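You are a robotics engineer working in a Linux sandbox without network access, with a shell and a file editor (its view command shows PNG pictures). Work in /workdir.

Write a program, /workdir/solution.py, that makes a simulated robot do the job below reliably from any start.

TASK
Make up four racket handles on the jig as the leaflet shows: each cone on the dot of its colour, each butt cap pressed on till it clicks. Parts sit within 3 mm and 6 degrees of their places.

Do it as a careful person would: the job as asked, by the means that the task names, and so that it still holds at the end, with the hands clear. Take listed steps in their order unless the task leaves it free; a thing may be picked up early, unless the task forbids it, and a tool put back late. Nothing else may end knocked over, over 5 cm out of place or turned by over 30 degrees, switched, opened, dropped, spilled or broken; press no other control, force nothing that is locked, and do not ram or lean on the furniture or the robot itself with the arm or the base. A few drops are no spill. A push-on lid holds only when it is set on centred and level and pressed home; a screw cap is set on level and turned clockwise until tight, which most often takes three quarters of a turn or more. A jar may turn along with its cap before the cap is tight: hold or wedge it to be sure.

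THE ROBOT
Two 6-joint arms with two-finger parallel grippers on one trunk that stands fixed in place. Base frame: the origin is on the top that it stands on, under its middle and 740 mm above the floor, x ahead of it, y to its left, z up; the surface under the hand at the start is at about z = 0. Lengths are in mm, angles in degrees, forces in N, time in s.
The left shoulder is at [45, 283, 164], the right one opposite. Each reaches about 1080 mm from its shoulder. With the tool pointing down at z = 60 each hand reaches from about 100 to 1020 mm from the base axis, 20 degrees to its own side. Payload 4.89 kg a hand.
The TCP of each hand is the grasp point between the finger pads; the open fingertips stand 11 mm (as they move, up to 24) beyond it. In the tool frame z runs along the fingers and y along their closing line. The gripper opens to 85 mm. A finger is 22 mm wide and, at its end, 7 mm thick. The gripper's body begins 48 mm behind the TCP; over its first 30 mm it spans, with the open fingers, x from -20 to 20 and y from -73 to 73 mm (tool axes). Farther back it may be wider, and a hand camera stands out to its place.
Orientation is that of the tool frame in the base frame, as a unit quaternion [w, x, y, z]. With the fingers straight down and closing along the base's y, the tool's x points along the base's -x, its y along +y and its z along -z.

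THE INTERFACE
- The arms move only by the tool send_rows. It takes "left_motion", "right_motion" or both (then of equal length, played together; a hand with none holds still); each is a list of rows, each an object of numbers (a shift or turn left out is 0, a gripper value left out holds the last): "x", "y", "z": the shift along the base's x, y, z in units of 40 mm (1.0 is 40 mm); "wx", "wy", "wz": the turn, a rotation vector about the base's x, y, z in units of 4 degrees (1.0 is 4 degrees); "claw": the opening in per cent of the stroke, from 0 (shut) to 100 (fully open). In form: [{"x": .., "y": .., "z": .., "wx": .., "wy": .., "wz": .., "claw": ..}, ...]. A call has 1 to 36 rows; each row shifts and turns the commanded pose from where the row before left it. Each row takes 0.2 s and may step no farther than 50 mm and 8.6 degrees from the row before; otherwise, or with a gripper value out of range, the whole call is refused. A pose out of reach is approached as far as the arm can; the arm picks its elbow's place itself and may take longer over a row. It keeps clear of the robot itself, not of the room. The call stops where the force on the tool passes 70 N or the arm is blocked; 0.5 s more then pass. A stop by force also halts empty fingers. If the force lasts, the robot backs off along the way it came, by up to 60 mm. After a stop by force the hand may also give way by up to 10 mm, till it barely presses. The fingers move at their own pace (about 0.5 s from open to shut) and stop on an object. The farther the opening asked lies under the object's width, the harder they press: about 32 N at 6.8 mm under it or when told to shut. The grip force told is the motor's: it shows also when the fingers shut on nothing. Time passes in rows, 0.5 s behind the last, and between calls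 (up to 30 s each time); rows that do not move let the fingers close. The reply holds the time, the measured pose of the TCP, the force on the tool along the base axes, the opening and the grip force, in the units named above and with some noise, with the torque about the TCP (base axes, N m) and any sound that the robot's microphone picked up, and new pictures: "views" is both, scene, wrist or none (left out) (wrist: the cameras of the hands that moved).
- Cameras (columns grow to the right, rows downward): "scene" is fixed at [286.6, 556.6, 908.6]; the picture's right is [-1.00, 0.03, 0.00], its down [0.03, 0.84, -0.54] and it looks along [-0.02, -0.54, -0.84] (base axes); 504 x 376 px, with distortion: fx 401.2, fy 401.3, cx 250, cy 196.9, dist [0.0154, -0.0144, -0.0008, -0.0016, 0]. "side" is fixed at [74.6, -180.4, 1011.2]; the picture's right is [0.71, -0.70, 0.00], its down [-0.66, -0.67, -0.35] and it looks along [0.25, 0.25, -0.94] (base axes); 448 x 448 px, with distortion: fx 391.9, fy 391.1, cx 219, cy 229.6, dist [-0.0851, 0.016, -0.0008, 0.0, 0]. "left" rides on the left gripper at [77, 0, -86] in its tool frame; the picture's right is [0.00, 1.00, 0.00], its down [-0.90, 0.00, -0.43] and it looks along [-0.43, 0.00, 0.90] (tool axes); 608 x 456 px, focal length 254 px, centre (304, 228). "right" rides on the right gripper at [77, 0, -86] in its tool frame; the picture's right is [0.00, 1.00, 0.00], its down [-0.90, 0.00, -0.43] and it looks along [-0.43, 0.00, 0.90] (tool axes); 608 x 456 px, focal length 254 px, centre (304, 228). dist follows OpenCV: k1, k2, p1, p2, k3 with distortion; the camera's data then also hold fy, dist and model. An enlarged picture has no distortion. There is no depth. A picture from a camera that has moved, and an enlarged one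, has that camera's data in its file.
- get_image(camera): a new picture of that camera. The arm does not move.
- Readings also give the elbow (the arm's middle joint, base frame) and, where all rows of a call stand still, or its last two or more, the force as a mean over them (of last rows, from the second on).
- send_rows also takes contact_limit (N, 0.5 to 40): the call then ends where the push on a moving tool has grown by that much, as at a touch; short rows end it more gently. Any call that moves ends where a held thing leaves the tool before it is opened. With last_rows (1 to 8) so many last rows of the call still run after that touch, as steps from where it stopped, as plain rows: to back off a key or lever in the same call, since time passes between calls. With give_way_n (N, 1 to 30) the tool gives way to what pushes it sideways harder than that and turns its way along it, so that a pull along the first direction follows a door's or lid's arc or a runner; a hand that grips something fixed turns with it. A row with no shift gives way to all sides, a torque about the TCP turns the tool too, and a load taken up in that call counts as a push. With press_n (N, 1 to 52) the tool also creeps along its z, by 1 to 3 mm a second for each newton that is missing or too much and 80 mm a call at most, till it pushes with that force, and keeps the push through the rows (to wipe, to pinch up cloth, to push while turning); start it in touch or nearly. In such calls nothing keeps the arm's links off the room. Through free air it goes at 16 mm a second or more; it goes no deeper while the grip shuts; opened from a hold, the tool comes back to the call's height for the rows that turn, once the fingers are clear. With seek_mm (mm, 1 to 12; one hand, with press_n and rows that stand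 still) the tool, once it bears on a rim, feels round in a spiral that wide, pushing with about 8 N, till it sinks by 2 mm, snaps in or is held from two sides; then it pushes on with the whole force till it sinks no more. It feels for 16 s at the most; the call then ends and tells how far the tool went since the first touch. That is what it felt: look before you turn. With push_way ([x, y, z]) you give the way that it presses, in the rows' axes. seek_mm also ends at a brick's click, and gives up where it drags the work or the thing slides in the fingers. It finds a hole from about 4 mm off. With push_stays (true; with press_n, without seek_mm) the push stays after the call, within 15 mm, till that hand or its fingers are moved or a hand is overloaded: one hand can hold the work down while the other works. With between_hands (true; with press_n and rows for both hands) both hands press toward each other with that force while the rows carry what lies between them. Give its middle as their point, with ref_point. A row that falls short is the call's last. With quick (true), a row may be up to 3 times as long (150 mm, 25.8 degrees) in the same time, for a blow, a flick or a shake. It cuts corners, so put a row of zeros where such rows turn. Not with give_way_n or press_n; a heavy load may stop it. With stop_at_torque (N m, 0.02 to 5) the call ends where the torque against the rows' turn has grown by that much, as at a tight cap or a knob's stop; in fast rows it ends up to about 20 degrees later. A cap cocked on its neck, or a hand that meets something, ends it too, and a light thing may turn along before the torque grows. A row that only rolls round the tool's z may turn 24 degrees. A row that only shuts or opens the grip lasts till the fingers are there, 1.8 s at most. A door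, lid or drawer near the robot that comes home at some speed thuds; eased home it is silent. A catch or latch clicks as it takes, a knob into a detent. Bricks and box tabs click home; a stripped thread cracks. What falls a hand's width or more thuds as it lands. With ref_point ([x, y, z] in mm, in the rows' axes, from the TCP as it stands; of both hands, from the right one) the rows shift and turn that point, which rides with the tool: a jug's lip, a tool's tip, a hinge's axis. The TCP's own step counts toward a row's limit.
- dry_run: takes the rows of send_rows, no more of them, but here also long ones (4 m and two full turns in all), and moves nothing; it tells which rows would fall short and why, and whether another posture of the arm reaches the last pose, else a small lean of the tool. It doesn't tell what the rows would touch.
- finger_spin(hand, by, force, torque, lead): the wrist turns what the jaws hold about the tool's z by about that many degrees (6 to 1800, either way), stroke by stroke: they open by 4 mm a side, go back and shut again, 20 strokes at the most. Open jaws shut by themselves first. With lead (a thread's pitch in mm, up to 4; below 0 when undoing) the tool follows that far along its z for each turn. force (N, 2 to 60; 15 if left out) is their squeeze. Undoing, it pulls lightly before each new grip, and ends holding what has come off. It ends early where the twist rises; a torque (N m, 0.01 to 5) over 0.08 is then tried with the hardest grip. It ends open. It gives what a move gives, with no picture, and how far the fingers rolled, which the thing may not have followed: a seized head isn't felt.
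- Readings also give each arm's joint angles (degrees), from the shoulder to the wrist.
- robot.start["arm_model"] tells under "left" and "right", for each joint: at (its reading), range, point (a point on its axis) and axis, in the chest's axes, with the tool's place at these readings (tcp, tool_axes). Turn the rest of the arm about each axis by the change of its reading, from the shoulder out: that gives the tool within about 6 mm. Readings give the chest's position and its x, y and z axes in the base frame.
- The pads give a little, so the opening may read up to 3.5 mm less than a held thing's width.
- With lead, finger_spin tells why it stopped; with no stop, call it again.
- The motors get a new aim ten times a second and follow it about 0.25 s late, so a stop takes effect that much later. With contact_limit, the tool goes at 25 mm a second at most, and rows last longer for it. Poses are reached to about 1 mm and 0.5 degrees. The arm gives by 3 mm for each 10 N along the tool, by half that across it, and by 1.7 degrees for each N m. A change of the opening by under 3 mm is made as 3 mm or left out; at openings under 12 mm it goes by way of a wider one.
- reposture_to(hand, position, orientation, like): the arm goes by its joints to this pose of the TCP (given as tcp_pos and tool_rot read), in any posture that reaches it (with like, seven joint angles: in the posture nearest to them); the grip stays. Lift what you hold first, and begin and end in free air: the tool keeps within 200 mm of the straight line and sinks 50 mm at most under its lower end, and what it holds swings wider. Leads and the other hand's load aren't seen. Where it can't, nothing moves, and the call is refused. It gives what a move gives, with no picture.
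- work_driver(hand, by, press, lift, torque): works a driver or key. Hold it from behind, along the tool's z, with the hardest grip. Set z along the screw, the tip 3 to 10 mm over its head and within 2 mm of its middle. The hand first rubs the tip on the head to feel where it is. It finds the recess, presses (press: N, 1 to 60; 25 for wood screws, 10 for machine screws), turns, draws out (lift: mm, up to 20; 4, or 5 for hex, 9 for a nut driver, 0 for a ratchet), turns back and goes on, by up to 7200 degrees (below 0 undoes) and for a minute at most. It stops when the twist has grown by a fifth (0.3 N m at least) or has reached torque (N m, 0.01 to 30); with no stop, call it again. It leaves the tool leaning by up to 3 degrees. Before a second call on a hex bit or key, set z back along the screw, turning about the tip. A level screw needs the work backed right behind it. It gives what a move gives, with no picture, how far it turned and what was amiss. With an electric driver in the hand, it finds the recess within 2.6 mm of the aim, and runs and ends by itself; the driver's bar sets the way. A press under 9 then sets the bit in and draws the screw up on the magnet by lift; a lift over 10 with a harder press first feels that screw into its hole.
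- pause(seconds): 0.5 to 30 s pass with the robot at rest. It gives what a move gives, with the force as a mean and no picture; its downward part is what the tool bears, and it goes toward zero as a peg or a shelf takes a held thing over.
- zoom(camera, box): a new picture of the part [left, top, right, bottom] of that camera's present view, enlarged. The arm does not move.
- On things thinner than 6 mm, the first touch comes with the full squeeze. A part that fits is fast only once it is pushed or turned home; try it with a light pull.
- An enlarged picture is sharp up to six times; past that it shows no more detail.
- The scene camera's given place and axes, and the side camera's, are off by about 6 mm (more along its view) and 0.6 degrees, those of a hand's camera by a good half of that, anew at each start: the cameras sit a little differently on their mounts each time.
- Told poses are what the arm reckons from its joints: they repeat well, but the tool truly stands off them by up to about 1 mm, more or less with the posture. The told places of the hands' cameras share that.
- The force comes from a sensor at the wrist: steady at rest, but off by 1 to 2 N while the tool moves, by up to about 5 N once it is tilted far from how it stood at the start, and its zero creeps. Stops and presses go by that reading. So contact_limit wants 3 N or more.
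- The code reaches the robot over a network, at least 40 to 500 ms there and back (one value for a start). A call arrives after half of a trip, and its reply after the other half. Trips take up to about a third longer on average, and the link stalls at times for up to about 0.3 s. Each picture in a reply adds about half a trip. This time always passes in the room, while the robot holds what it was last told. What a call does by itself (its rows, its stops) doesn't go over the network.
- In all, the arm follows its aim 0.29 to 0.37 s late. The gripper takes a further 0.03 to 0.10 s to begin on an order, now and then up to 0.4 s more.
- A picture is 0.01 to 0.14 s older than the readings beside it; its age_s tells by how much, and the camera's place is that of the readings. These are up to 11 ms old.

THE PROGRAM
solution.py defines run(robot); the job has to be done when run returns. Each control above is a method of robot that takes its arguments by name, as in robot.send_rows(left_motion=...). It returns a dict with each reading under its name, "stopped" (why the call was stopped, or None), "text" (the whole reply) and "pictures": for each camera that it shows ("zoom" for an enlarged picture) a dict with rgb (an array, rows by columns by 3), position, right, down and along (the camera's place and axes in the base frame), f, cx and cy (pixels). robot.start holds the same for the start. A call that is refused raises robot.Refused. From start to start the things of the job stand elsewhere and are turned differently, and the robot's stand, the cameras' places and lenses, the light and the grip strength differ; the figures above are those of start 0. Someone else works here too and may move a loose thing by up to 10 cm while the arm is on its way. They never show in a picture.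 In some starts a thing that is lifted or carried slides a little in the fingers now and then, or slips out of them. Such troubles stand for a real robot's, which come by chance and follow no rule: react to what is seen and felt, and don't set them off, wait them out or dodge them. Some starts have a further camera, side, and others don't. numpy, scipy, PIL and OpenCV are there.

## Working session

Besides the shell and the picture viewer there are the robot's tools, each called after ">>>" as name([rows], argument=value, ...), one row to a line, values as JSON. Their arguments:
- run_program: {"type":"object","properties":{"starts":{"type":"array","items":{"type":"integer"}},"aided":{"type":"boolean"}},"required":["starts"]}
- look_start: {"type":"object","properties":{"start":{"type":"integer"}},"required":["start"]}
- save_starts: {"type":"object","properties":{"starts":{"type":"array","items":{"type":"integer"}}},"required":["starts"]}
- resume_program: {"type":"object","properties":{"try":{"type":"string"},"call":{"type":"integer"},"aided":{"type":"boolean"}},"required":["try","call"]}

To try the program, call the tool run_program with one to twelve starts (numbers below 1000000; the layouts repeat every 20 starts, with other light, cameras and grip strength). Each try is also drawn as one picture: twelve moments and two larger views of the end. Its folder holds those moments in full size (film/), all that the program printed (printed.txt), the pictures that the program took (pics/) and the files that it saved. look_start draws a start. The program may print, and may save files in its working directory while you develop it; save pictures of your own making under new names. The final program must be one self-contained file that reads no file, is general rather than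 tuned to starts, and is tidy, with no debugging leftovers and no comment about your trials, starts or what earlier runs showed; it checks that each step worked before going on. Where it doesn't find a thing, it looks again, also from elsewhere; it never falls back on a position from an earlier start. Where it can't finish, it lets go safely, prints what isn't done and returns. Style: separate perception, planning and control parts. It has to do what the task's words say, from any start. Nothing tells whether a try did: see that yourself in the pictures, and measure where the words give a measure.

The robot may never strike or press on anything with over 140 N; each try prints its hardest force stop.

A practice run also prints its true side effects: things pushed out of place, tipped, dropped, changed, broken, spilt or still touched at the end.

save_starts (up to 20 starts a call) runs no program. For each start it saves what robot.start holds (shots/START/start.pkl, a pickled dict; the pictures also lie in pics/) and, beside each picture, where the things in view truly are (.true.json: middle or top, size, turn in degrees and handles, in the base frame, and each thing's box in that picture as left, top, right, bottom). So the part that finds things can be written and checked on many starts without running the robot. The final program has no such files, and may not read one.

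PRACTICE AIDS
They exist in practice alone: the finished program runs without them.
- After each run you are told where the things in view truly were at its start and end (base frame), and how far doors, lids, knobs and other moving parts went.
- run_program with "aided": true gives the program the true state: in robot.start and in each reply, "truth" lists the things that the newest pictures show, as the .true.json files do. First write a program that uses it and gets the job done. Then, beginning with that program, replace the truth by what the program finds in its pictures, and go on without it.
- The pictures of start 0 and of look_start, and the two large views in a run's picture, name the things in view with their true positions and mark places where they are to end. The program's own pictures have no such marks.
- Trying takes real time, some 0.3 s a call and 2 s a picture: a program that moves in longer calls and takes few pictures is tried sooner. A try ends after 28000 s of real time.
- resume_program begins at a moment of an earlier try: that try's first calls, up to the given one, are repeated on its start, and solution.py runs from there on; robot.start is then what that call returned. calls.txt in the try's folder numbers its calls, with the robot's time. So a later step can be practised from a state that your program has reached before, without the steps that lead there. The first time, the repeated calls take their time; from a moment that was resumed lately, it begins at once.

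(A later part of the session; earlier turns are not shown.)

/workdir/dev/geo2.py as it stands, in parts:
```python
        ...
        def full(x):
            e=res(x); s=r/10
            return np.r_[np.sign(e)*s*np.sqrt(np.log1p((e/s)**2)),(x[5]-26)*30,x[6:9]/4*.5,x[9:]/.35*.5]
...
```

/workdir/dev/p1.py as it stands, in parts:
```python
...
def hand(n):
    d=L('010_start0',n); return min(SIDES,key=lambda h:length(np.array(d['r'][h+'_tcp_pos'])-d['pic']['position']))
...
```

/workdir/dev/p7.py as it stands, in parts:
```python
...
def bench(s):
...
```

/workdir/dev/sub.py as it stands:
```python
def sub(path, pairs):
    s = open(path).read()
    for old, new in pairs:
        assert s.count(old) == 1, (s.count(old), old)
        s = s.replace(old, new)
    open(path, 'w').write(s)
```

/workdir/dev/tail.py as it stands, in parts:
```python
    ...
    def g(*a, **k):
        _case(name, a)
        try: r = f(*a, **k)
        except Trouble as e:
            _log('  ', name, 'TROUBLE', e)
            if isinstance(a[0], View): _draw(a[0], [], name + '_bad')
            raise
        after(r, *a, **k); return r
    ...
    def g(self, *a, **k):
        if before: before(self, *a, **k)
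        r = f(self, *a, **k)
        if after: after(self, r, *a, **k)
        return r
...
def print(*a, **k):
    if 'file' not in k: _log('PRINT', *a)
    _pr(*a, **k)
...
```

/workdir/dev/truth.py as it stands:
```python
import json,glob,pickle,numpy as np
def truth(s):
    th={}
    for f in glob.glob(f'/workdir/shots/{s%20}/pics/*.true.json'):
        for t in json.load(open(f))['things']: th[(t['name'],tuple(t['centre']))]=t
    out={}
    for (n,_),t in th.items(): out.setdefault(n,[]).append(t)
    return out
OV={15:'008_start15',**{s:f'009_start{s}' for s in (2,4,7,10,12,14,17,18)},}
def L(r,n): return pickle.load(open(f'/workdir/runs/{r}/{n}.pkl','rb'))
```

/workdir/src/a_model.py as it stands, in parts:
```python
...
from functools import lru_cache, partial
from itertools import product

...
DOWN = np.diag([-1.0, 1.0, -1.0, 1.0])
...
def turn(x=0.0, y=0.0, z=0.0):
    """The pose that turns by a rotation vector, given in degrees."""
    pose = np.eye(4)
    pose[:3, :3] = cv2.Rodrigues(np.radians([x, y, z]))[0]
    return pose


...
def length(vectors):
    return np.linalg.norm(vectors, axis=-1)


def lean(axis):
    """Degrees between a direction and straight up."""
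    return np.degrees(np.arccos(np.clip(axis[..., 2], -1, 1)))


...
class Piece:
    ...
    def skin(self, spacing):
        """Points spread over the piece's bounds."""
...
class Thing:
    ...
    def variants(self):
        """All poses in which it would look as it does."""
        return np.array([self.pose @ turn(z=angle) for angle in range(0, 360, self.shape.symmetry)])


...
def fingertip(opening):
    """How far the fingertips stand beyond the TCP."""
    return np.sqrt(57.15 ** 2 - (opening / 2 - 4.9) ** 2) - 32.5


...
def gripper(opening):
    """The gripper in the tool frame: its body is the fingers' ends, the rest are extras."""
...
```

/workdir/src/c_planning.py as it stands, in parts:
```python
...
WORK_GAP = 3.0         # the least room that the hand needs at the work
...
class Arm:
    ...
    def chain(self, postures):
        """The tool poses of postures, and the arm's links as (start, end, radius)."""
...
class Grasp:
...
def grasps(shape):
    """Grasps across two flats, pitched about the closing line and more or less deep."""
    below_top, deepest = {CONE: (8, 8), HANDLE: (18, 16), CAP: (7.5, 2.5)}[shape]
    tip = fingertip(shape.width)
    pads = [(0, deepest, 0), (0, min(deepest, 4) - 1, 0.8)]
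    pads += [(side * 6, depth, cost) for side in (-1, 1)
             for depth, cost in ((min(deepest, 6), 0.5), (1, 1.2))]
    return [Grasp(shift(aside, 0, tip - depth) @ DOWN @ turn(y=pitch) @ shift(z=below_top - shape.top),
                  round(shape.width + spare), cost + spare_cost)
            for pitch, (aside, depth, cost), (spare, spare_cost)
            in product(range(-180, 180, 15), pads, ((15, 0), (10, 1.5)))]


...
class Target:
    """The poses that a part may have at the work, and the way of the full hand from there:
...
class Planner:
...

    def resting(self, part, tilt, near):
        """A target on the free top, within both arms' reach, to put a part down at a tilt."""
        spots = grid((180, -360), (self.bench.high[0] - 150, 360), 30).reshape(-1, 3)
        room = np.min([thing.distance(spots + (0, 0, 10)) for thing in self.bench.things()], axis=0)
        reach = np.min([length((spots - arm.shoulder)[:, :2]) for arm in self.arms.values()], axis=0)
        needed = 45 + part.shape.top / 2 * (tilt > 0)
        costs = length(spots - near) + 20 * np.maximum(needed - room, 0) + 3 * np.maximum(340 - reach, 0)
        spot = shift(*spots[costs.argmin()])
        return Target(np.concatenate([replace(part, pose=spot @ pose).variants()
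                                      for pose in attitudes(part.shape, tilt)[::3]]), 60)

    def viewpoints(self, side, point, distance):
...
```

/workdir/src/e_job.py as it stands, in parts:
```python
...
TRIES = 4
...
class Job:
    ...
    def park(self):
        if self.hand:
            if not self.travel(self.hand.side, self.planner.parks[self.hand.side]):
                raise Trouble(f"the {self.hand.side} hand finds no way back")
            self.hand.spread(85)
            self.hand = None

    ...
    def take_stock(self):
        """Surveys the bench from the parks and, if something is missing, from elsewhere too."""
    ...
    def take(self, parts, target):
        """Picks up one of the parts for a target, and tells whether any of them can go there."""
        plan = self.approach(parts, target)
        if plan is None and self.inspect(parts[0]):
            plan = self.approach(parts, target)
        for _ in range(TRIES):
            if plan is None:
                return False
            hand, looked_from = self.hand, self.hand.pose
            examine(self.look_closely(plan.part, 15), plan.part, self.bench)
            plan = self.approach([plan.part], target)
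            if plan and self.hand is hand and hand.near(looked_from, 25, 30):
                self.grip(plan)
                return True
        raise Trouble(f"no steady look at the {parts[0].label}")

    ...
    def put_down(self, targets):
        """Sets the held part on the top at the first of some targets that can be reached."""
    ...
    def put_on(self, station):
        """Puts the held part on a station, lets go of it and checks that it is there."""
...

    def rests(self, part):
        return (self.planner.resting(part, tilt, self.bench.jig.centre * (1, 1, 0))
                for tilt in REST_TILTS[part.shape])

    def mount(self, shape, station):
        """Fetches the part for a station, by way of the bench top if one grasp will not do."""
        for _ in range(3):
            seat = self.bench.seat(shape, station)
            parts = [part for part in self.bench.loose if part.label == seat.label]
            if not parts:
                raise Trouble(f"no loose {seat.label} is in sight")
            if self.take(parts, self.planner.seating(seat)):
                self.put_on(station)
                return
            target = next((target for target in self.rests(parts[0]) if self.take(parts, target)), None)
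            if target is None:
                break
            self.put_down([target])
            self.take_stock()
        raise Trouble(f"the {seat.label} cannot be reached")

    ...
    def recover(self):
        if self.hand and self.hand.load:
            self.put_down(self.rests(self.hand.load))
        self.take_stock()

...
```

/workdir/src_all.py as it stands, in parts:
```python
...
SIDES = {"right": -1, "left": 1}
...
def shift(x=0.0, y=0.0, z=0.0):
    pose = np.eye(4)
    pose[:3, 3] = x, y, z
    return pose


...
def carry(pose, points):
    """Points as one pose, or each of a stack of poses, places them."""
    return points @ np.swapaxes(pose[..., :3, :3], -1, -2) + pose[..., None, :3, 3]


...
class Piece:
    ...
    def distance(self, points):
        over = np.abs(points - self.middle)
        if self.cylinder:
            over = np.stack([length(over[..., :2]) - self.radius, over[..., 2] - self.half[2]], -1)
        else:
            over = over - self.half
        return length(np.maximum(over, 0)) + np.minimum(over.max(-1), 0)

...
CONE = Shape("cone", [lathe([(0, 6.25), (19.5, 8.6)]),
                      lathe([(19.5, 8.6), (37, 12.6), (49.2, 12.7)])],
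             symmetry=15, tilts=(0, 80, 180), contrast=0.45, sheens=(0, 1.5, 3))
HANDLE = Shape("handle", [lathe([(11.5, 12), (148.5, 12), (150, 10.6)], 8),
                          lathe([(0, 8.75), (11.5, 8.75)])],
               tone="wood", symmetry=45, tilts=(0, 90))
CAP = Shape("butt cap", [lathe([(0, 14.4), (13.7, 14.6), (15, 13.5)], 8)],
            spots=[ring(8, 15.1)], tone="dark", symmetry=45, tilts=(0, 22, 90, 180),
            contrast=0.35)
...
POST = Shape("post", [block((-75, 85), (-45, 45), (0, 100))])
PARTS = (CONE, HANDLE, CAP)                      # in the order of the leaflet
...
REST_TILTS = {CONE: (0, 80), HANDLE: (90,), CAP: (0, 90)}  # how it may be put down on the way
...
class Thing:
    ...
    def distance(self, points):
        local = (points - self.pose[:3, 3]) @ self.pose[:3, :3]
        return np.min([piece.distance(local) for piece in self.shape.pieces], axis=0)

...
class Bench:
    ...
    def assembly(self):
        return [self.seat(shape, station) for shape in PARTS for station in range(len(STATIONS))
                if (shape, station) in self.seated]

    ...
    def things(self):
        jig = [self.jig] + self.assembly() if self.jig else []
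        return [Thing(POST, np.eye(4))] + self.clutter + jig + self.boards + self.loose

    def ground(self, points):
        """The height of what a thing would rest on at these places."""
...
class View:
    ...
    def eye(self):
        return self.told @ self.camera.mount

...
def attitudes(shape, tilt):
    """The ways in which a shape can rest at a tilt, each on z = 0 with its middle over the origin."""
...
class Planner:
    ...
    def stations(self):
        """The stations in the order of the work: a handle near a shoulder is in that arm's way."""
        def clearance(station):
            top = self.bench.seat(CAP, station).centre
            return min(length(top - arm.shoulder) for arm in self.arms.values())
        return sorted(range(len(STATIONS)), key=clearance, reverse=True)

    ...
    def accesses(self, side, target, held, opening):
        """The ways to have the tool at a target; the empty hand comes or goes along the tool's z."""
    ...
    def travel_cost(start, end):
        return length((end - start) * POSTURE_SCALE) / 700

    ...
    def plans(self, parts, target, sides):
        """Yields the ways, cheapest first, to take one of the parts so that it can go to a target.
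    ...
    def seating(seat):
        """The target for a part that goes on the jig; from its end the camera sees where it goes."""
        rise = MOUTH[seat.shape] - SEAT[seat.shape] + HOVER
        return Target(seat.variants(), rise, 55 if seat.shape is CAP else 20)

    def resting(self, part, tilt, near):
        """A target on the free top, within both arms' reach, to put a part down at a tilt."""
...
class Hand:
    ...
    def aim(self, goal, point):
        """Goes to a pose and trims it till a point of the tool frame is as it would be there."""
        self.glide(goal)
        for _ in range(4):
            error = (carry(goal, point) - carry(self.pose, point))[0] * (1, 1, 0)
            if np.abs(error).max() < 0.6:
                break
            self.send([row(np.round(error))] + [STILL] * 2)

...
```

```bash
cd /workdir && export OMP_NUM_THREADS=1 && cat > dev/mc.py <<'E'
"""mc.py kind first count: displaced parts; is there a plan?"""
from p7 import *
kind={'cone':CONE,'cap':CAP,'handle':HANDLE}[sys.argv[1]]
LAY=[s for s in range(20) if s!=6]
def first(pl,part,tg):
    fails=0
    for p in pl.plans([part],tg,{s:0 for s in SIDES}):
        return p
def case(seed):
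    rng=np.random.default_rng(seed)
    while True:
        s=LAY[rng.integers(len(LAY))]
        b=bench(s)
        if sum(p.shape is kind for p in b.loose)==4: break
    poses={}; pl=Planner(b,arms,lambda s:poses[s]); poses.update(pl.parks)
    st=pl.stations(); n=rng.integers(4)
    for shape in PARTS:
        for k in st[:n if shape is kind else 4]:
            lab=b.seat(shape,k).label
            b.loose.remove(next(p for p in b.loose if p.label==lab)); b.seated.add((shape,k))
        if shape is kind: break
    seat=b.seat(kind,st[n]); part=next(p for p in b.loose if p.label==seat.label)
    b.loose.remove(part); c=part.centre
    for _ in range(2000):
        a=rng.uniform(0,2*np.pi); r=rng.uniform(30,100)
        tilt={CONE:80,HANDLE:90,CAP:rng.choice([0,0,180,90])}[kind]
        at=attitudes(kind,tilt); pose=shift(c[0]+r*np.cos(a),c[1]+r*np.sin(a))@at[rng.integers(len(at))]
        pose=shift(z=b.ground(carry(pose,kind.middle))[0])@pose
        pts=carry(pose,np.vstack([kind.corners,kind.corners*.5+kind.middle*.5]))+(0,0,.3)
        if min(t.distance(pts).min() for t in b.things())>0: break
    part.pose=pose; b.loose.append(part)
    return s,b,pl,part,seat
def solve(b,pl,part,seat):
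    out=[]
    for _ in range(3):
        p=first(pl,part,pl.seating(seat))
        if p: return out+[f'seat c{p.cost:.0f} g{p.grasp.cost}']
        for tilt in REST_TILTS[kind]:
            tg=pl.resting(part,tilt,b.jig.centre*(1,1,0)); p=first(pl,part,tg)
            if p: break
        else: return out+['FAIL']
        b.loose.remove(part)
        a=pl.accesses(p.side,tg,p.grasp.held,p.grasp.opening); a.sort(key=lambda a:a.cost+pl.travel_cost(p.pick.posture,a.posture))
        part.pose=a[0].part; b.loose.append(part); out.append(f'rest{tilt} c{p.cost:.0f} g{p.grasp.cost}')
    return out+['FAIL-loop']
if __name__=='__main__':
    seeds=range(int(sys.argv[2]),int(sys.argv[2])+int(sys.argv[3])) if len(sys.argv)==4 else [int(a) for a in sys.argv[4:]]
    for seed in seeds:
        t0=time.time(); s,b,pl,part,seat=case(seed); c=part.centre; t=part.tilt
        print(seed,'layout',s,c,round(t),solve(b,pl,part,seat),f'{time.time()-t0:.0f}s'); sys.stdout.flush()
E
(timeout 560 python dev/mc.py cone 0 80 > v/mc_cone.txt 2>&1 &) ; timeout 280 python dev/mc.py cap 0 60 > v/mc_cap.txt 2>&1;  timeout 270 python dev/mc.py handle 0 40 > v/mc_handle.txt 2>&1; cat v/mc_cone.txt v/mc_cap.txt v/mc_handle.txt | cut -c1-130
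```

```text
0 layout 17 [ 346.92 -122.39   18.43] 80 ['seat c11 g0.5'] 1s
1 layout 9 [ 376.16 -243.28   18.43] 80 ['seat c14 g1.2'] 4s
2 layout 16 [ 434.56 -209.45   18.43] 80 ['seat c14 g1.2'] 8s
3 layout 16 [416.13  27.79  10.43] 80 ['seat c11 g0.5'] 1s
4 layout 14 [ 205.91 -255.99   18.43] 80 ['rest80 c7 g1.2', 'seat c11 g0.5'] 18s
5 layout 13 [ 353.53 -312.74   10.43] 80 ['seat c11 g0.5'] 1s
6 layout 9 [ 412.06 -236.85   10.43] 80 ['seat c16 g1.2'] 2s
7 layout 18 [ 355.32 -298.74   18.43] 80 ['rest80 c5 g1.2', 'seat c11 g0.5'] 16s
8 layout 14 [ 303.14 -196.18   18.43] 80 ['seat c16 g1.2'] 2s
9 layout 9 [219.44 -84.7   10.43] 80 ['seat c11 g0.5'] 1s
10 layout 15 [ 410.12 -162.1    10.43] 80 ['seat c18 g2.7'] 5s
11 layout 2 [429.82 -41.9   10.43] 80 ['rest80 c5 g0.8', 'seat c11 g0.5'] 14s
12 layout 12 [ 308.91 -111.65   10.43] 80 ['seat c11 g0.5'] 0s
13 layout 18 [ 279.31 -263.46   18.43] 80 ['seat c14 g1.2'] 5s
14 layout 2 [300.16  -1.28  10.43] 80 ['seat c11 g0.5'] 1s
15 layout 18 [ 309.74 -297.55   18.43] 80 ['rest80 c8 g1.2', 'seat c11 g0.5'] 26s
16 layout 11 [ 234.82 -225.58   18.43] 80 ['FAIL'] 16s
17 layout 15 [ 423.64 -188.48   10.43] 80 ['rest80 c4 g0.5', 'seat c11 g0.5'] 12s
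18 layout 17 [349.9  -87.62  18.43] 80 ['seat c11 g0.5'] 1s
19 layout 12 [306.19 -74.47  10.43] 80 ['seat c10 g0.5'] 1s
20 layout 17 [322.62 -29.69  18.43] 80 ['FAIL'] 22s
21 layout 5 [ 260.79 -155.22   18.43] 80 ['rest80 c9 g1.2', 'seat c12 g1.2'] 16s
22 layout 15 [ 395.08 -319.95   18.43] 80 ['seat c14 g1.2'] 3s
23 layout 0 [ 283.41 -268.28   18.43] 80 ['seat c11 g0.5'] 1s
24 layout 8 [ 312.73 -169.43   18.43] 80 ['rest80 c6 g1.2', 'seat c11 g0.5'] 18s
25 layout 10 [ 526.51 -244.45   18.43] 80 ['seat c13 g1.2'] 2s
26 layout 17 [ 386.41 -102.08   18.43] 80 ['FAIL'] 19s
27 layout 0 [ 292.98 -202.57   18.43] 80 ['seat c11 g0.5'] 1s
28 layout 13 [ 392.67 -306.33   10.43] 80 ['seat c13 g1.2'] 3s
29 layout 18 [ 220.71 -352.63   18.43] 80 ['seat c20 g2.7'] 4s
30 layout 2 [417.72 -81.2   18.43] 80 ['seat c15 g1.2'] 3s
31 layout 11 [425.23 -64.2   10.43] 80 ['seat c11 g0.5'] 1s
32 layout 17 [257.31 -83.73  18.43] 80 ['seat c13 g1.2'] 3s
0 layout 17 [ 236.26 -106.49   15.5 ] 180 ['rest90 c17 g1.2', 'rest90 c3 g0', 'rest90 c3 g0', 'FAIL-loop'] 5s
1 layout 9 [ 242.16 -236.28   22.6 ] 90 ['seat c13 g0.5'] 1s
2 layout 16 [ 224.5  -209.65   14.6 ] 90 ['seat c12 g0.5'] 0s
3 layout 16 [257.13 -17.21  14.6 ] 90 ['seat c13 g0.5'] 1s
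4 layout 14 [ 106.91 -223.99   14.6 ] 90 ['FAIL'] 5s
5 layout 13 [ 273.53 -174.74   15.5 ] 180 ['rest90 c15 g1.2', 'rest90 c2 g0', 'rest90 c2 g0', 'FAIL-loop'] 5s
6 layout 9 [ 173.12 -177.48   15.5 ] 180 ['rest90 c15 g1.2', 'rest90 c2 g0', 'rest90 c3 g0', 'FAIL-loop'] 5s
7 layout 18 [ 273.74 -111.34   14.6 ] 90 ['seat c12 g0'] 0s
8 layout 14 [ 154.61 -183.07   15.5 ] 0 ['seat c4 g0'] 0s
9 layout 9 [ 347.75 -194.66   22.6 ] 90 ['seat c16 g0.5'] 1s
10 layout 15 [ 380.12 -296.1    15.5 ] 180 ['rest90 c18 g1.2', 'rest90 c3 g0', 'seat c12 g0.5'] 4s
11 layout 2 [ 131.9  -149.67    7.5 ] 180 ['rest90 c15 g1.2', 'rest90 c2 g0', 'rest90 c2 g0', 'FAIL-loop'] 5s
12 layout 12 [ 247.85 -241.2    15.5 ] 0 ['seat c4 g0'] 0s
13 layout 18 [ 266.31 -365.46   22.6 ] 90 ['seat c13 g0.5'] 0s
14 layout 2 [ 206.16 -120.28   15.5 ] 0 ['seat c4 g0'] 0s
15 layout 18 [ 323.74 -247.55   15.5 ] 0 ['seat c4 g0'] 0s
16 layout 11 [ 223.82 -143.58   15.5 ] 180 ['rest90 c15 g1.2', 'rest90 c2 g0', 'rest90 c2 g0', 'FAIL-loop'] 6s
17 layout 15 [ 393.64 -322.48   22.6 ] 90 ['FAIL'] 4s
18 layout 17 [ 145.96 -160.39    7.5 ] 0 ['seat c4 g0'] 0s
19 layout 12 [ 250.93 -249.08   22.6 ] 90 ['seat c13 g0.5'] 0s
20 layout 17 [ 172.53 -112.08   15.5 ] 0 ['seat c4 g0'] 0s
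21 layout 5 [ 189.79 -253.22    7.5 ] 0 ['seat c4 g0'] 0s
22 layout 15 [ 386.46 -461.71    7.5 ] 0 ['seat c5 g0'] 0s
23 layout 0 [ 362.79 -284.7     7.5 ] 0 ['seat c6 g0.5'] 2s
24 layout 8 [ 171.73 -259.43    7.5 ] 180 ['rest90 c17 g1.2', 'rest90 c3 g0', 'rest90 c3 g0', 'FAIL-loop'] 5s
25 layout 10 [ 319.85 -171.46   15.5 ] 0 ['seat c4 g0'] 0s
26 layout 17 [205.4  -96.43  15.5 ] 0 ['seat c4 g0'] 0s
27 layout 0 [ 398.98 -175.57   15.5 ] 180 ['rest90 c17 g1.2', 'rest90 c3 g0', 'rest90 c3 g0', 'FAIL-loop'] 5s
28 layout 13 [300.44 -96.54   7.5 ] 0 ['seat c5 g0.5'] 1s
29 layout 18 [ 220.64 -346.18   15.5 ] 0 ['seat c4 g0'] 0s
30 layout 2 [ 222.51 -238.82    7.5 ] 0 ['seat c6 g0.5'] 2s
31 layout 11 [366.23 -74.2    7.5 ] 0 ['seat c4 g0'] 0s
32 layout 17 [362.31 -32.73  15.5 ] 0 ['seat c4 g0'] 0s
33 layout 17 [ 116.96 -170.03    7.5 ] 0 ['seat c4 g0'] 0s
34 layout 1 [ 170.23 -258.5    15.5 ] 0 ['seat c4 g0'] 0s
35 layout 1 [ 217.78 -256.39   15.5 ] 0 ['seat c4 g0'] 0s
36 layout 8 [140.72 -82.76  14.6 ] 90 ['rest90 c4 g0.5', 'rest90 c2 g0', 'rest90 c2 g0', 'FAIL-loop'] 6s
37 layout 3 [294.65 -76.6   22.6 ] 90 ['seat c16 g1.2'] 0s
38 layout 4 [ 180.13 -116.57   15.5 ] 0 ['seat c4 g0'] 0s
39 layout 19 [ 192.69 -220.67   15.5 ] 0 ['seat c4 g0'] 0s
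40 layout 11 [ 223.61 -248.93   15.5 ] 0 ['seat c4 g0'] 0s
41 layout 13 [ 254.36 -151.57   15.5 ] 0 ['seat c4 g0'] 0s
42 layout 1 [230.46 -76.24   7.5 ] 0 ['seat c5 g0.5'] 1s
43 layout 10 [ 322.96 -144.81   22.6 ] 90 ['seat c13 g0.5'] 0s
44 layout 13 [ 154.35 -110.09    7.5 ] 180 ['rest90 c15 g1.2', 'rest90 c2 g0', 'rest90 c2 g0', 'FAIL-loop'] 5s
45 layout 18 [ 217.62 -203.43    7.5 ] 180 ['FAIL'] 2s
46 layout 10 [460.41 -91.11   7.5 ] 0 ['seat c4 g0'] 1s
47 layout 1 [ 208.44 -221.55   15.5 ] 0 ['seat c4 g0'] 0s
48 layout 2 [ 231.62 -267.34    7.5 ] 0 ['seat c4 g0'] 0s
49 layout 0 [ 196.14 -295.75    7.5 ] 180 ['rest90 c15 g1.2', 'rest90 c3 g0', 'rest90 c3 g0', 'FAIL-loop'] 4s
50 layout 15 [ 391.3  -440.12    7.5 ] 0 ['seat c6 g0.5'] 1s
51 layout 8 [ 243.19 -141.21   15.5 ] 0 ['seat c4 g0'] 0s
52 layout 19 [ 171.72 -240.84   22.6 ] 90 ['rest90 c5 g0.5', 'seat c12 g0'] 2s
53 layout 15 [ 291.68 -361.17   15.5 ] 180 ['rest90 c18 g1.2', 'rest90 c3 g0', 'seat c12 g0.5'] 3s
54 layout 5 [380.67  32.86  14.6 ] 90 ['rest90 c9 g1.2', 'rest90 c3 g0', 'rest90 c2 g0', 'FAIL-loop'] 12s
55 layout 19 [ 227.13 -305.89   22.6 ] 90 ['seat c14 g0.5'] 1s
56 layout 7 [ 298.1  -218.54   15.5 ] 180 ['rest90 c16 g1.2', 'rest90 c2 g0', 'rest90 c2 g0', 'FAIL-loop'] 5s
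57 layout 1 [ 174.83 -133.66   15.5 ] 0 ['seat c4 g0'] 1s
58 layout 10 [ 359.24 -313.22    7.5 ] 180 ['rest90 c15 g1.2', 'rest90 c2 g0', 'rest90 c2 g0', 'FAIL-loop'] 5s
59 layout 15 [ 369.07 -297.04   22.6 ] 90 ['seat c12 g0.5'] 0s
0 layout 17 [315.92 513.61  20.  ] 90 ['seat c13 g1.2'] 0s
1 layout 9 [299.49 305.35  20.  ] 90 ['FAIL'] 4s
2 layout 16 [313.9  441.99  20.  ] 90 ['rest90 c7 g1.2', 'rest90 c4 g0.8', 'rest90 c4 g0.8', 'FAIL-loop'] 8s
3 layout 16 [347.13 516.79  12.  ] 90 ['rest90 c15 g2.7', 'rest90 c4 g0.8', 'seat c12 g0.5'] 6s
4 layout 14 [195.91 306.01  20.  ] 90 ['rest90 c4 g0.5', 'seat c12 g0.5'] 1s
5 layout 13 [405.07 318.38  20.  ] 90 ['rest90 c4 g0.5', 'rest90 c4 g0.8', 'rest90 c4 g0.8', 'FAIL-loop'] 4s
6 layout 9 [385.11 361.31  12.  ] 90 ['rest90 c5 g1.2', 'rest90 c4 g0.8', 'seat c12 g0.5'] 3s
7 layout 18 [337.32 230.26  12.  ] 90 ['seat c18 g2.7'] 0s
8 layout 14 [272.14 279.82  20.  ] 90 ['seat c12 g0.5'] 0s
9 layout 9 [277.44 372.3   20.  ] 90 ['rest90 c5 g1.2', 'rest90 c4 g0.8', 'seat c12 g0.5'] 3s
10 layout 15 [458.12 239.9   20.  ] 90 ['rest90 c4 g0.5', 'seat c12 g0.5'] 1s
11 layout 2 [296.82 507.1   12.  ] 90 ['rest90 c10 g1.2', 'seat c13 g0.5'] 4s
12 layout 12 [274.85 250.8   20.  ] 90 ['FAIL'] 4s
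13 layout 18 [189.24 241.99  20.  ] 90 ['rest90 c5 g1.2', 'seat c13 g0.5'] 1s
14 layout 2 [269.16 419.72  20.  ] 90 ['rest90 c5 g0.8', 'seat c15 g0.5'] 2s
15 layout 18 [291.74 231.45  20.  ] 90 ['rest90 c3 g0.5', 'rest90 c4 g0.8', 'rest90 c4 g0.5', 'FAIL-loop'] 5s
16 layout 11 [284.82 390.42  20.  ] 90 ['rest90 c5 g1.2', 'rest90 c4 g0.8', 'seat c12 g0.5'] 3s
17 layout 15 [471.64 213.52  20.  ] 90 ['rest90 c4 g0.5', 'seat c12 g0.5'] 2s
18 layout 17 [308.23 395.88  20.  ] 90 ['FAIL'] 3s
19 layout 12 [204.19 339.53  20.  ] 90 ['rest90 c5 g1.2', 'seat c12 g0.5'] 2s
20 layout 17 [202.62 418.31  20.  ] 90 ['FAIL'] 3s
21 layout 5 [345.1  431.84  20.  ] 90 ['rest90 c4 g0.5', 'seat c13 g1.2'] 1s
22 layout 15 [366.34 197.38  20.  ] 90 ['seat c15 g1.2'] 0s
23 layout 0 [318.79 307.3   20.  ] 90 ['rest90 c6 g1.2', 'rest90 c4 g0.8', 'seat c13 g0.5'] 4s
24 layout 8 [324.58 375.66  20.  ] 90 ['rest90 c11 g2.3', 'seat c15 g0.5'] 4s
25 layout 10 [353.94 281.35  20.  ] 90 ['FAIL'] 4s
26 layout 17 [273.45 469.13  20.  ] 90 ['FAIL'] 2s
27 layout 0 [334.9  405.36  20.  ] 90 ['FAIL'] 4s
28 layout 13 [435.67 253.67  12.  ] 90 ['rest90 c8 g1.2', 'seat c14 g0.5'] 5s
29 layout 18 [123.71 278.37  12.  ] 90 ['FAIL'] 3s
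30 layout 2 [207.1  446.71  20.  ] 90 ['FAIL'] 3s
31 layout 11 [300.57 272.57  20.  ] 90 ['seat c14 g1.2'] 0s
32 layout 17 [201.97 390.62  20.  ] 90 ['FAIL'] 4s
33 layout 17 [154.96 369.97  12.  ] 90 ['FAIL'] 3s
34 layout 1 [232.34 343.74  20.  ] 90 ['FAIL'] 3s
35 layout 1 [242.67 311.18  20.  ] 90 ['FAIL'] 4s
36 layout 8 [212.22 482.59  12.  ] 90 ['FAIL'] 3s
37 layout 3 [359.39 447.88  20.  ] 90 ['seat c12 g0.5'] 0s
38 layout 4 [203.13 436.43  20.  ] 90 ['FAIL'] 3s
39 layout 19 [292.99 205.17  20.  ] 90 ['FAIL'] 4s
```

```bash
cd /workdir && export OMP_NUM_THREADS=1 && grep -h "PRINT Trouble" runs/01[367]*/log.txt | cut -c1-120; grep -c "lean[3-5]" runs/01[367]*/log.txt; cp -r src dev/src_017
python - <<'E'
import sys; sys.path.insert(0,'dev')
from sub import sub
sub('src/c_planning.py',[
('''    """Grasps across two flats, pitched about the closing line and more or less deep."""
    below_top, deepest = {CONE: (8, 8), HANDLE: (18, 16), CAP: (7.5, 2.5)}[shape]
    tip = fingertip(shape.width)
    pads = [(0, deepest, 0), (0, min(deepest, 4) - 1, 0.8)]
    pads += [(side * 6, depth, cost) for side in (-1, 1)
             for depth, cost in ((min(deepest, 6), 0.5), (1, 1.2))]
    return [Grasp(shift(aside, 0, tip - depth) @ DOWN @ turn(y=pitch) @ shift(z=below_top - shape.top),
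                  round(shape.width + spare), cost + spare_cost)
            for pitch, (aside, depth, cost), (spare, spare_cost)
            in product(range(-180, 180, 15), pads, ((15, 0), (10, 1.5)))]
''','''    """Grasps across two flats: at places along the part, pitched about the closing line, and
    more or less deep. Those near its top are liked best.
    """
    places, deepest = {CONE: ((8, 19), 8), HANDLE: ((18, 45, 75, 110), 16), CAP: ((7.5,), 2.5)}[shape]
    pads = [(0, deepest, 0), (0, min(deepest, 4) - 1, 0.8)]
    pads += [(side * 6, depth, cost) for side in (-1, 1)
             for depth, cost in ((min(deepest, 6), 0.5), (1, 1.2))]
    housing = gripper(round(shape.width)).extras
    found = []
    for below_top, pitch, (aside, depth, cost) in product(places, range(-180, 180, 15), pads):
        held = (shift(aside, 0, fingertip(shape.width) - depth) @ DOWN @ turn(y=pitch)
                @ shift(z=below_top - shape.top))
        if min(piece.distance(carry(held, skin(shape))).min() for piece in housing) > WORK_GAP:
            found += [Grasp(held, round(shape.width + spare), cost + spare_cost + 4 * (below_top > places[0]))
                      for spare, spare_cost in ((15, 0), (10, 1.5))]
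    return found
'''),
('''    def resting(self, part, tilt, near):
        """A target on the free top, within both arms' reach, to put a part down at a tilt."""
''','''    def rest_poses(self, part, tilt):
        """Poses at a tilt for a part on the free top, near the jig and within both arms' reach."""
'''),
('''        costs = length(spots - near) + 20 * np.maximum(needed - room, 0) + 3 * np.maximum(340 - reach, 0)
        spot = shift(*spots[costs.argmin()])
        return Target(np.concatenate([replace(part, pose=spot @ pose).variants()
                                      for pose in attitudes(part.shape, tilt)[::3]]), 60)
''','''        costs = (length(spots - self.bench.jig.pose[:3, 3]) + 20 * np.maximum(needed - room, 0)
                 + 3 * np.maximum(340 - reach, 0))
        return [shift(*spots[costs.argmin()]) @ pose for pose in attitudes(part.shape, tilt)[::3]]

    @staticmethod
    def resting(part, poses):
        return Target(np.concatenate([replace(part, pose=pose).variants() for pose in poses]), 60)

    def rests(self, part):
        """Yields the targets at which a part can be put down."""
        for tilt in REST_TILTS[part.shape]:
            yield self.resting(part, self.rest_poses(part, tilt))

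    def stopovers(self, part, target):
        """Yields rests on a part's way to a target: those from which it gets there, then any."""
        def onward_cost(pose):
            plans = self.plans([replace(part, pose=pose)], target, dict.fromkeys(SIDES, 0))
            return next((plan.cost for plan in plans), np.inf)

        hopeful = False
        for tilt in REST_TILTS[part.shape]:
            poses = np.array(self.rest_poses(part, tilt))
            costs = np.array([onward_cost(pose) for pose in poses])
            if np.isfinite(costs.min()):
                hopeful = True
                yield self.resting(part, poses[costs < costs.min() + 2.5])
        if hopeful:
            yield from self.rests(part)
'''),
])
sub('src/e_job.py',[
('''    def rests(self, part):
        return (self.planner.resting(part, tilt, self.bench.jig.centre * (1, 1, 0))
                for tilt in REST_TILTS[part.shape])

''',''),
('''        for _ in range(3):
            seat = self.bench.seat(shape, station)
''','''        for _ in range(TRIES):
            seat = self.bench.seat(shape, station)
'''),
('''            if self.take(parts, self.planner.seating(seat)):
                self.put_on(station)
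                return
            target = next((target for target in self.rests(parts[0]) if self.take(parts, target)), None)
            if target is None:
                break
            self.put_down([target])
''','''            target = self.planner.seating(seat)
            if self.take(parts, target):
                self.put_on(station)
                return
            stopovers = self.planner.stopovers(parts[0], target)
            rest = next((rest for rest in stopovers if self.take(parts, rest)), None)
            if rest is None:
                break
            self.put_down(chain([rest], self.planner.rests(parts[0])))
'''),
('''            self.put_down(self.rests(self.hand.load))
        self.take_stock()''','''            self.put_down(self.planner.rests(self.hand.load))
        self.take_stock()'''),
('''            self.put_down(self.rests(self.hand.load))
        self.park()''','''            self.put_down(self.planner.rests(self.hand.load))
        self.park()'''),
])
sub('src/a_model.py',[('from itertools import product','from itertools import chain, product')])
sub('dev/mc.py',[('''    for _ in range(3):
        p=first''','''    for _ in range(4):
        p=first'''),('''        for tilt in REST_TILTS[kind]:
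            tg=pl.resting(part,tilt,b.jig.centre*(1,1,0)); p=first(pl,part,tg)
''','''        for tg in pl.stopovers(part,pl.seating(seat)):
            p=first(pl,part,tg); tilt=f'{lean(tg.poses[0][:3,2]):.0f}/{len(tg.poses)}'
''')])
E
cat > dev/q3.py <<'E'
from lib import *
for s in PARTS: print(s.name,len(grasps(s)),Counter(round(g.cost,1) for g in grasps(s)))
E
python dev/q3.py
(timeout 560 python dev/mc.py handle 0 40 > v/mc_handle.txt 2>&1 &) ; timeout 260 python dev/mc.py cone x x 16 20 26 4 > v/mc_cone.txt 2>&1;  timeout 290 python dev/mc.py cap x x 0 4 5 6 11 17 36 45 54 > v/mc_cap.txt 2>&1; cat v/mc_cone.txt v/mc_cap.txt v/mc_handle.txt | cut -c1-150
```

```text
[ 71  165s] PRINT Trouble: the yellow cone has slipped out of the fingers
[283  634s] PRINT Trouble: the handle has slipped out of the fingers
[421  961s] PRINT Trouble: the right arm did not get there: it fell short
[363  893s] PRINT Trouble: the fingers have missed the butt cap
[247  575s] PRINT Trouble: the handle is not where it was
[267  623s] PRINT Trouble: the handle is not where it was
[256  518s] PRINT Trouble: the fingers have missed the handle
[ 14   42s] PRINT Trouble: the colours of the dots are not clear
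[ 22   58s] PRINT Trouble: the colours of the dots are not clear
[ 30   74s] PRINT Trouble: the colours of the dots are not clear
[ 38   91s] PRINT Trouble: the colours of the dots are not clear
[320  698s] PRINT Trouble: the butt cap has slipped out of the fingers
[398  918s] PRINT Trouble: the fingers have missed the butt cap
[116  276s] PRINT Trouble: the fingers have missed the green cone
[172  460s] PRINT Trouble: the green cone cannot be reached
[197  566s] PRINT Trouble: the green cone cannot be reached
[221  671s] PRINT Trouble: the green cone cannot be reached
runs/013_start22/log.txt:6
runs/013_start24/log.txt:0
runs/013_start32/log.txt:0
runs/013_start34/log.txt:4
runs/016_start21/log.txt:4
runs/016_start23/log.txt:0
runs/016_start25/log.txt:0
runs/016_start27/log.txt:0
runs/016_start28/log.txt:0
runs/016_start29/log.txt:0
runs/016_start33/log.txt:0
runs/016_start37/log.txt:2
runs/017_start20/log.txt:1
runs/017_start26/log.txt:5
runs/017_start27/log.txt:0
runs/017_start30/log.txt:1
runs/017_start31/log.txt:1
runs/017_start35/log.txt:0
runs/017_start36/log.txt:0
runs/017_start38/log.txt:0
runs/017_start39/log.txt:1
cone 576 Counter({0.5: 48, 2.0: 48, 1.2: 48, 2.7: 48, 4.5: 48, 6.0: 48, 5.2: 48, 6.7: 48, 0: 24, 1.5: 24, 0.8: 24, 2.3: 24, 4: 24, 5.5: 24, 4.8: 24, 6.3: 24})
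handle 744 Counter({5.2: 102, 6.7: 102, 4.5: 87, 6.0: 87, 4.8: 47, 6.3: 47, 1.2: 36, 2.7: 36, 0.5: 35, 2.0: 35, 4: 30, 5.5: 30, 0.8: 18, 2.3: 18, 0: 17, 1.5: 17})
butt cap 288 Counter({0.5: 48, 2.0: 48, 1.2: 48, 2.7: 48, 0: 24, 1.5: 24, 0.8: 24, 2.3: 24})
16 layout 11 [ 234.82 -225.58   18.43] 80 ['FAIL'] 145s

41 layout 13 [ 361.77 -295.27   10.43] 80 ['seat c13 g1.2'] 3s
42 layout 1 [ 307.75 -207.97   18.43] 80 ['seat c12 g0.5'] 2s
43 layout 10 [ 402.22 -192.47   18.43] 80 ['seat c14 g1.2'] 4s
44 layout 13 [337.02 -79.67  10.43] 80 ['seat c12 g0.5'] 4s
45 layout 18 [ 203.62 -253.43   18.43] 80 ['rest80 c4 g0.5', 'seat c11 g0.5'] 6s
46 layout 10 [ 486.9  -189.48   18.43] 80 ['rest80 c7 g1.2', 'seat c14 g1.2'] 39s
47 layout 1 [ 194.44 -316.55   10.43] 80 ['seat c11 g0.5'] 2s
48 layout 2 [ 375.42 -154.93   18.43] 80 ['seat c12 g1.2'] 5s
49 layout 0 [ 289.14 -137.75   18.43] 80 ['rest80 c8 g1.2', 'seat c11 g0.5'] 33s
50 layout 15 [ 393.22 -171.97   10.43] 80 ['seat c11 g0.5'] 1s
51 layout 8 [346.19  -3.21  10.43] 80 ['seat c10 g0.5'] 1s
52 layout 19 [ 226.06 -253.39   18.43] 80 ['FAIL'] 32s
53 layout 15 [ 395.68 -411.17   18.43] 80 ['seat c12 g1.2'] 3s
54 layout 5 [ 352.67 -113.14   18.43] 80 ['FAIL'] 37s
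55 layout 19 [ 302.13 -319.89   18.43] 80 ['seat c12 g0.5'] 5s
56 layout 7 [ 358.49 -188.23   18.43] 80 ['seat c14 g1.2'] 5s
57 layout 1 [ 160.83 -228.66   18.43] 80 ['seat c13 g1.2'] 7s
58 layout 10 [ 430.56 -191.84   18.43] 80 ['FAIL'] 43s
59 layout 15 [ 483.56 -319.91   18.43] 80 ['seat c12 g1.2'] 6s
60 layout 3 [ 424.34 -195.26   18.43] 80 ['seat c13 g1.2'] 3s
61 layout 9 [240.71 -61.64  10.43] 80 ['seat c11 g0.5'] 1s
62 layout 9 [ 336.82 -315.64   10.43] 80 ['seat c12 g0.5'] 4s
63 layout 9 [ 273.88 -228.86   18.43] 80 ['seat c14 g1.2'] 11s
0 layout 17 [ 236.26 -106.49   15.5 ] 180 ['rest90/96 c17 g1.2', 'rest90/56 c3 g0', 'seat c12 g0.5'] 16s
4 layout 14 [ 106.91 -223.99   14.6 ] 90 ['FAIL'] 12s
5 layout 13 [ 273.53 -174.74   15.5 ] 180 ['rest90/96 c15 g1.2', 'rest90/40 c5 g0', 'seat c12 g0.5'] 15s
6 layout 9 [ 173.12 -177.48   15.5 ] 180 ['rest90/96 c15 g1.2', 'rest90/48 c2 g0', 'seat c15 g1.2'] 14s
11 layout 2 [ 131.9  -149.67    7.5 ] 180 ['rest90/96 c15 g1.2', 'rest90/40 c2 g0', 'seat c12 g0'] 12s
17 layout 15 [ 393.64 -322.48   22.6 ] 90 ['FAIL'] 13s
36 layout 8 [140.72 -82.76  14.6 ] 90 ['rest90/56 c5 g0.5', 'seat c12 g0'] 7s
45 layout 18 [ 217.62 -203.43    7.5 ] 180 ['FAIL'] 8s
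54 layout 5 [380.67  32.86  14.6 ] 90 ['rest90/24 c10 g2.0', 'seat c12 g0'] 11s
0 layout 17 [315.92 513.61  20.  ] 90 ['seat c13 g1.2'] 1s
1 layout 9 [299.49 305.35  20.  ] 90 ['rest90/96 c15 g5.2', 'rest90/32 c4 g0.8', 'seat c12 g0.5'] 62s
2 layout 16 [313.9  441.99  20.  ] 90 ['rest90/40 c7 g1.2', 'seat c12 g0.5'] 11s
3 layout 16 [347.13 516.79  12.  ] 90 ['rest90/40 c9 g4.8', 'seat c12 g0.5'] 11s
4 layout 14 [195.91 306.01  20.  ] 90 ['seat c22 g5.2'] 1s
5 layout 13 [405.07 318.38  20.  ] 90 ['rest90/64 c4 g0.5', 'seat c14 g0.5'] 9s
6 layout 9 [385.11 361.31  12.  ] 90 ['rest90/24 c5 g1.2', 'seat c13 g0.5'] 12s
7 layout 18 [337.32 230.26  12.  ] 90 ['seat c18 g2.7'] 1s
8 layout 14 [272.14 279.82  20.  ] 90 ['seat c12 g0.5'] 0s
9 layout 9 [277.44 372.3   20.  ] 90 ['rest90/24 c5 g1.2', 'seat c13 g0.5'] 13s
10 layout 15 [458.12 239.9   20.  ] 90 ['seat c17 g5.2'] 1s
11 layout 2 [296.82 507.1   12.  ] 90 ['seat c18 g5.2'] 1s
12 layout 12 [274.85 250.8   20.  ] 90 ['FAIL'] 65s
13 layout 18 [189.24 241.99  20.  ] 90 ['rest90/24 c5 g1.2', 'seat c13 g0.5'] 14s
14 layout 2 [269.16 419.72  20.  ] 90 ['seat c18 g5.2'] 2s
15 layout 18 [291.74 231.45  20.  ] 90 ['seat c17 g5.2'] 1s
16 layout 11 [284.82 390.42  20.  ] 90 ['rest90/24 c5 g1.2', 'seat c13 g0.5'] 11s
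17 layout 15 [471.64 213.52  20.  ] 90 ['seat c18 g5.2'] 1s
18 layout 17 [308.23 395.88  20.  ] 90 ['FAIL'] 46s
19 layout 12 [204.19 339.53  20.  ] 90 ['rest90/40 c5 g1.2', 'seat c12 g0.5'] 8s
20 layout 17 [202.62 418.31  20.  ] 90 ['FAIL'] 32s
21 layout 5 [345.1  431.84  20.  ] 90 ['seat c17 g5.2'] 1s
22 layout 15 [366.34 197.38  20.  ] 90 ['seat c15 g1.2'] 0s
23 layout 0 [318.79 307.3   20.  ] 90 ['seat c22 g6.7'] 1s
24 layout 8 [324.58 375.66  20.  ] 90 ['rest90/32 c11 g2.3', 'seat c15 g0.5'] 17s
25 layout 10 [353.94 281.35  20.  ] 90 ['rest90/8 c10 g4.8', 'seat c14 g1.2'] 14s
26 layout 17 [273.45 469.13  20.  ] 90 ['rest90/24 c18 g4.8', 'seat c12 g0.5'] 17s
27 layout 0 [334.9  405.36  20.  ] 90 ['rest90/24 c9 g5.2', 'seat c13 g0.5'] 11s
```

```bash
cd /workdir && export OMP_NUM_THREADS=1 && pkill -f mc.py; cat > dev/q4.py <<'E'
import sys
todo=[('cone',[16,20,26,52,54,58]),('cap',[4,17,45]),('handle',[12,18,20])]
sys.argv=['x','cone']
import mc
from mc import *
ims=[]
for k,seeds in todo:
    mc.kind={'cone':CONE,'cap':CAP,'handle':HANDLE}[k]
    for seed in seeds:
        s,b,pl,part,seat=mc.case(seed); c=part.centre
        im=np.full((400,400,3),255,np.uint8)
        for t in b.boards+[b.jig]+b.clutter+b.assembly()+b.loose+[a.column for a in arms.values()]+[Thing(POST,np.eye(4))]:
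            for p in t.shape.pieces:
                q=carry(t.pose,p.corners)[:,:2]; u=(200-(q-c[:2])[:,::-1]*1.6).astype(np.int32)
                cv2.polylines(im,[cv2.convexHull(u)],True,(0,0,255) if t is part else (0,0,0),1)
        cv2.putText(im,f'{k} {seed} {c.round()} t{part.tilt:.0f}',(5,15),0,.45,(255,0,0)); ims.append(im)
cv2.imwrite('v/a.png',np.vstack([np.hstack(ims[i:i+4]) for i in (0,4,8)]))
E
python dev/q4.py
```

```text
(no output)
```

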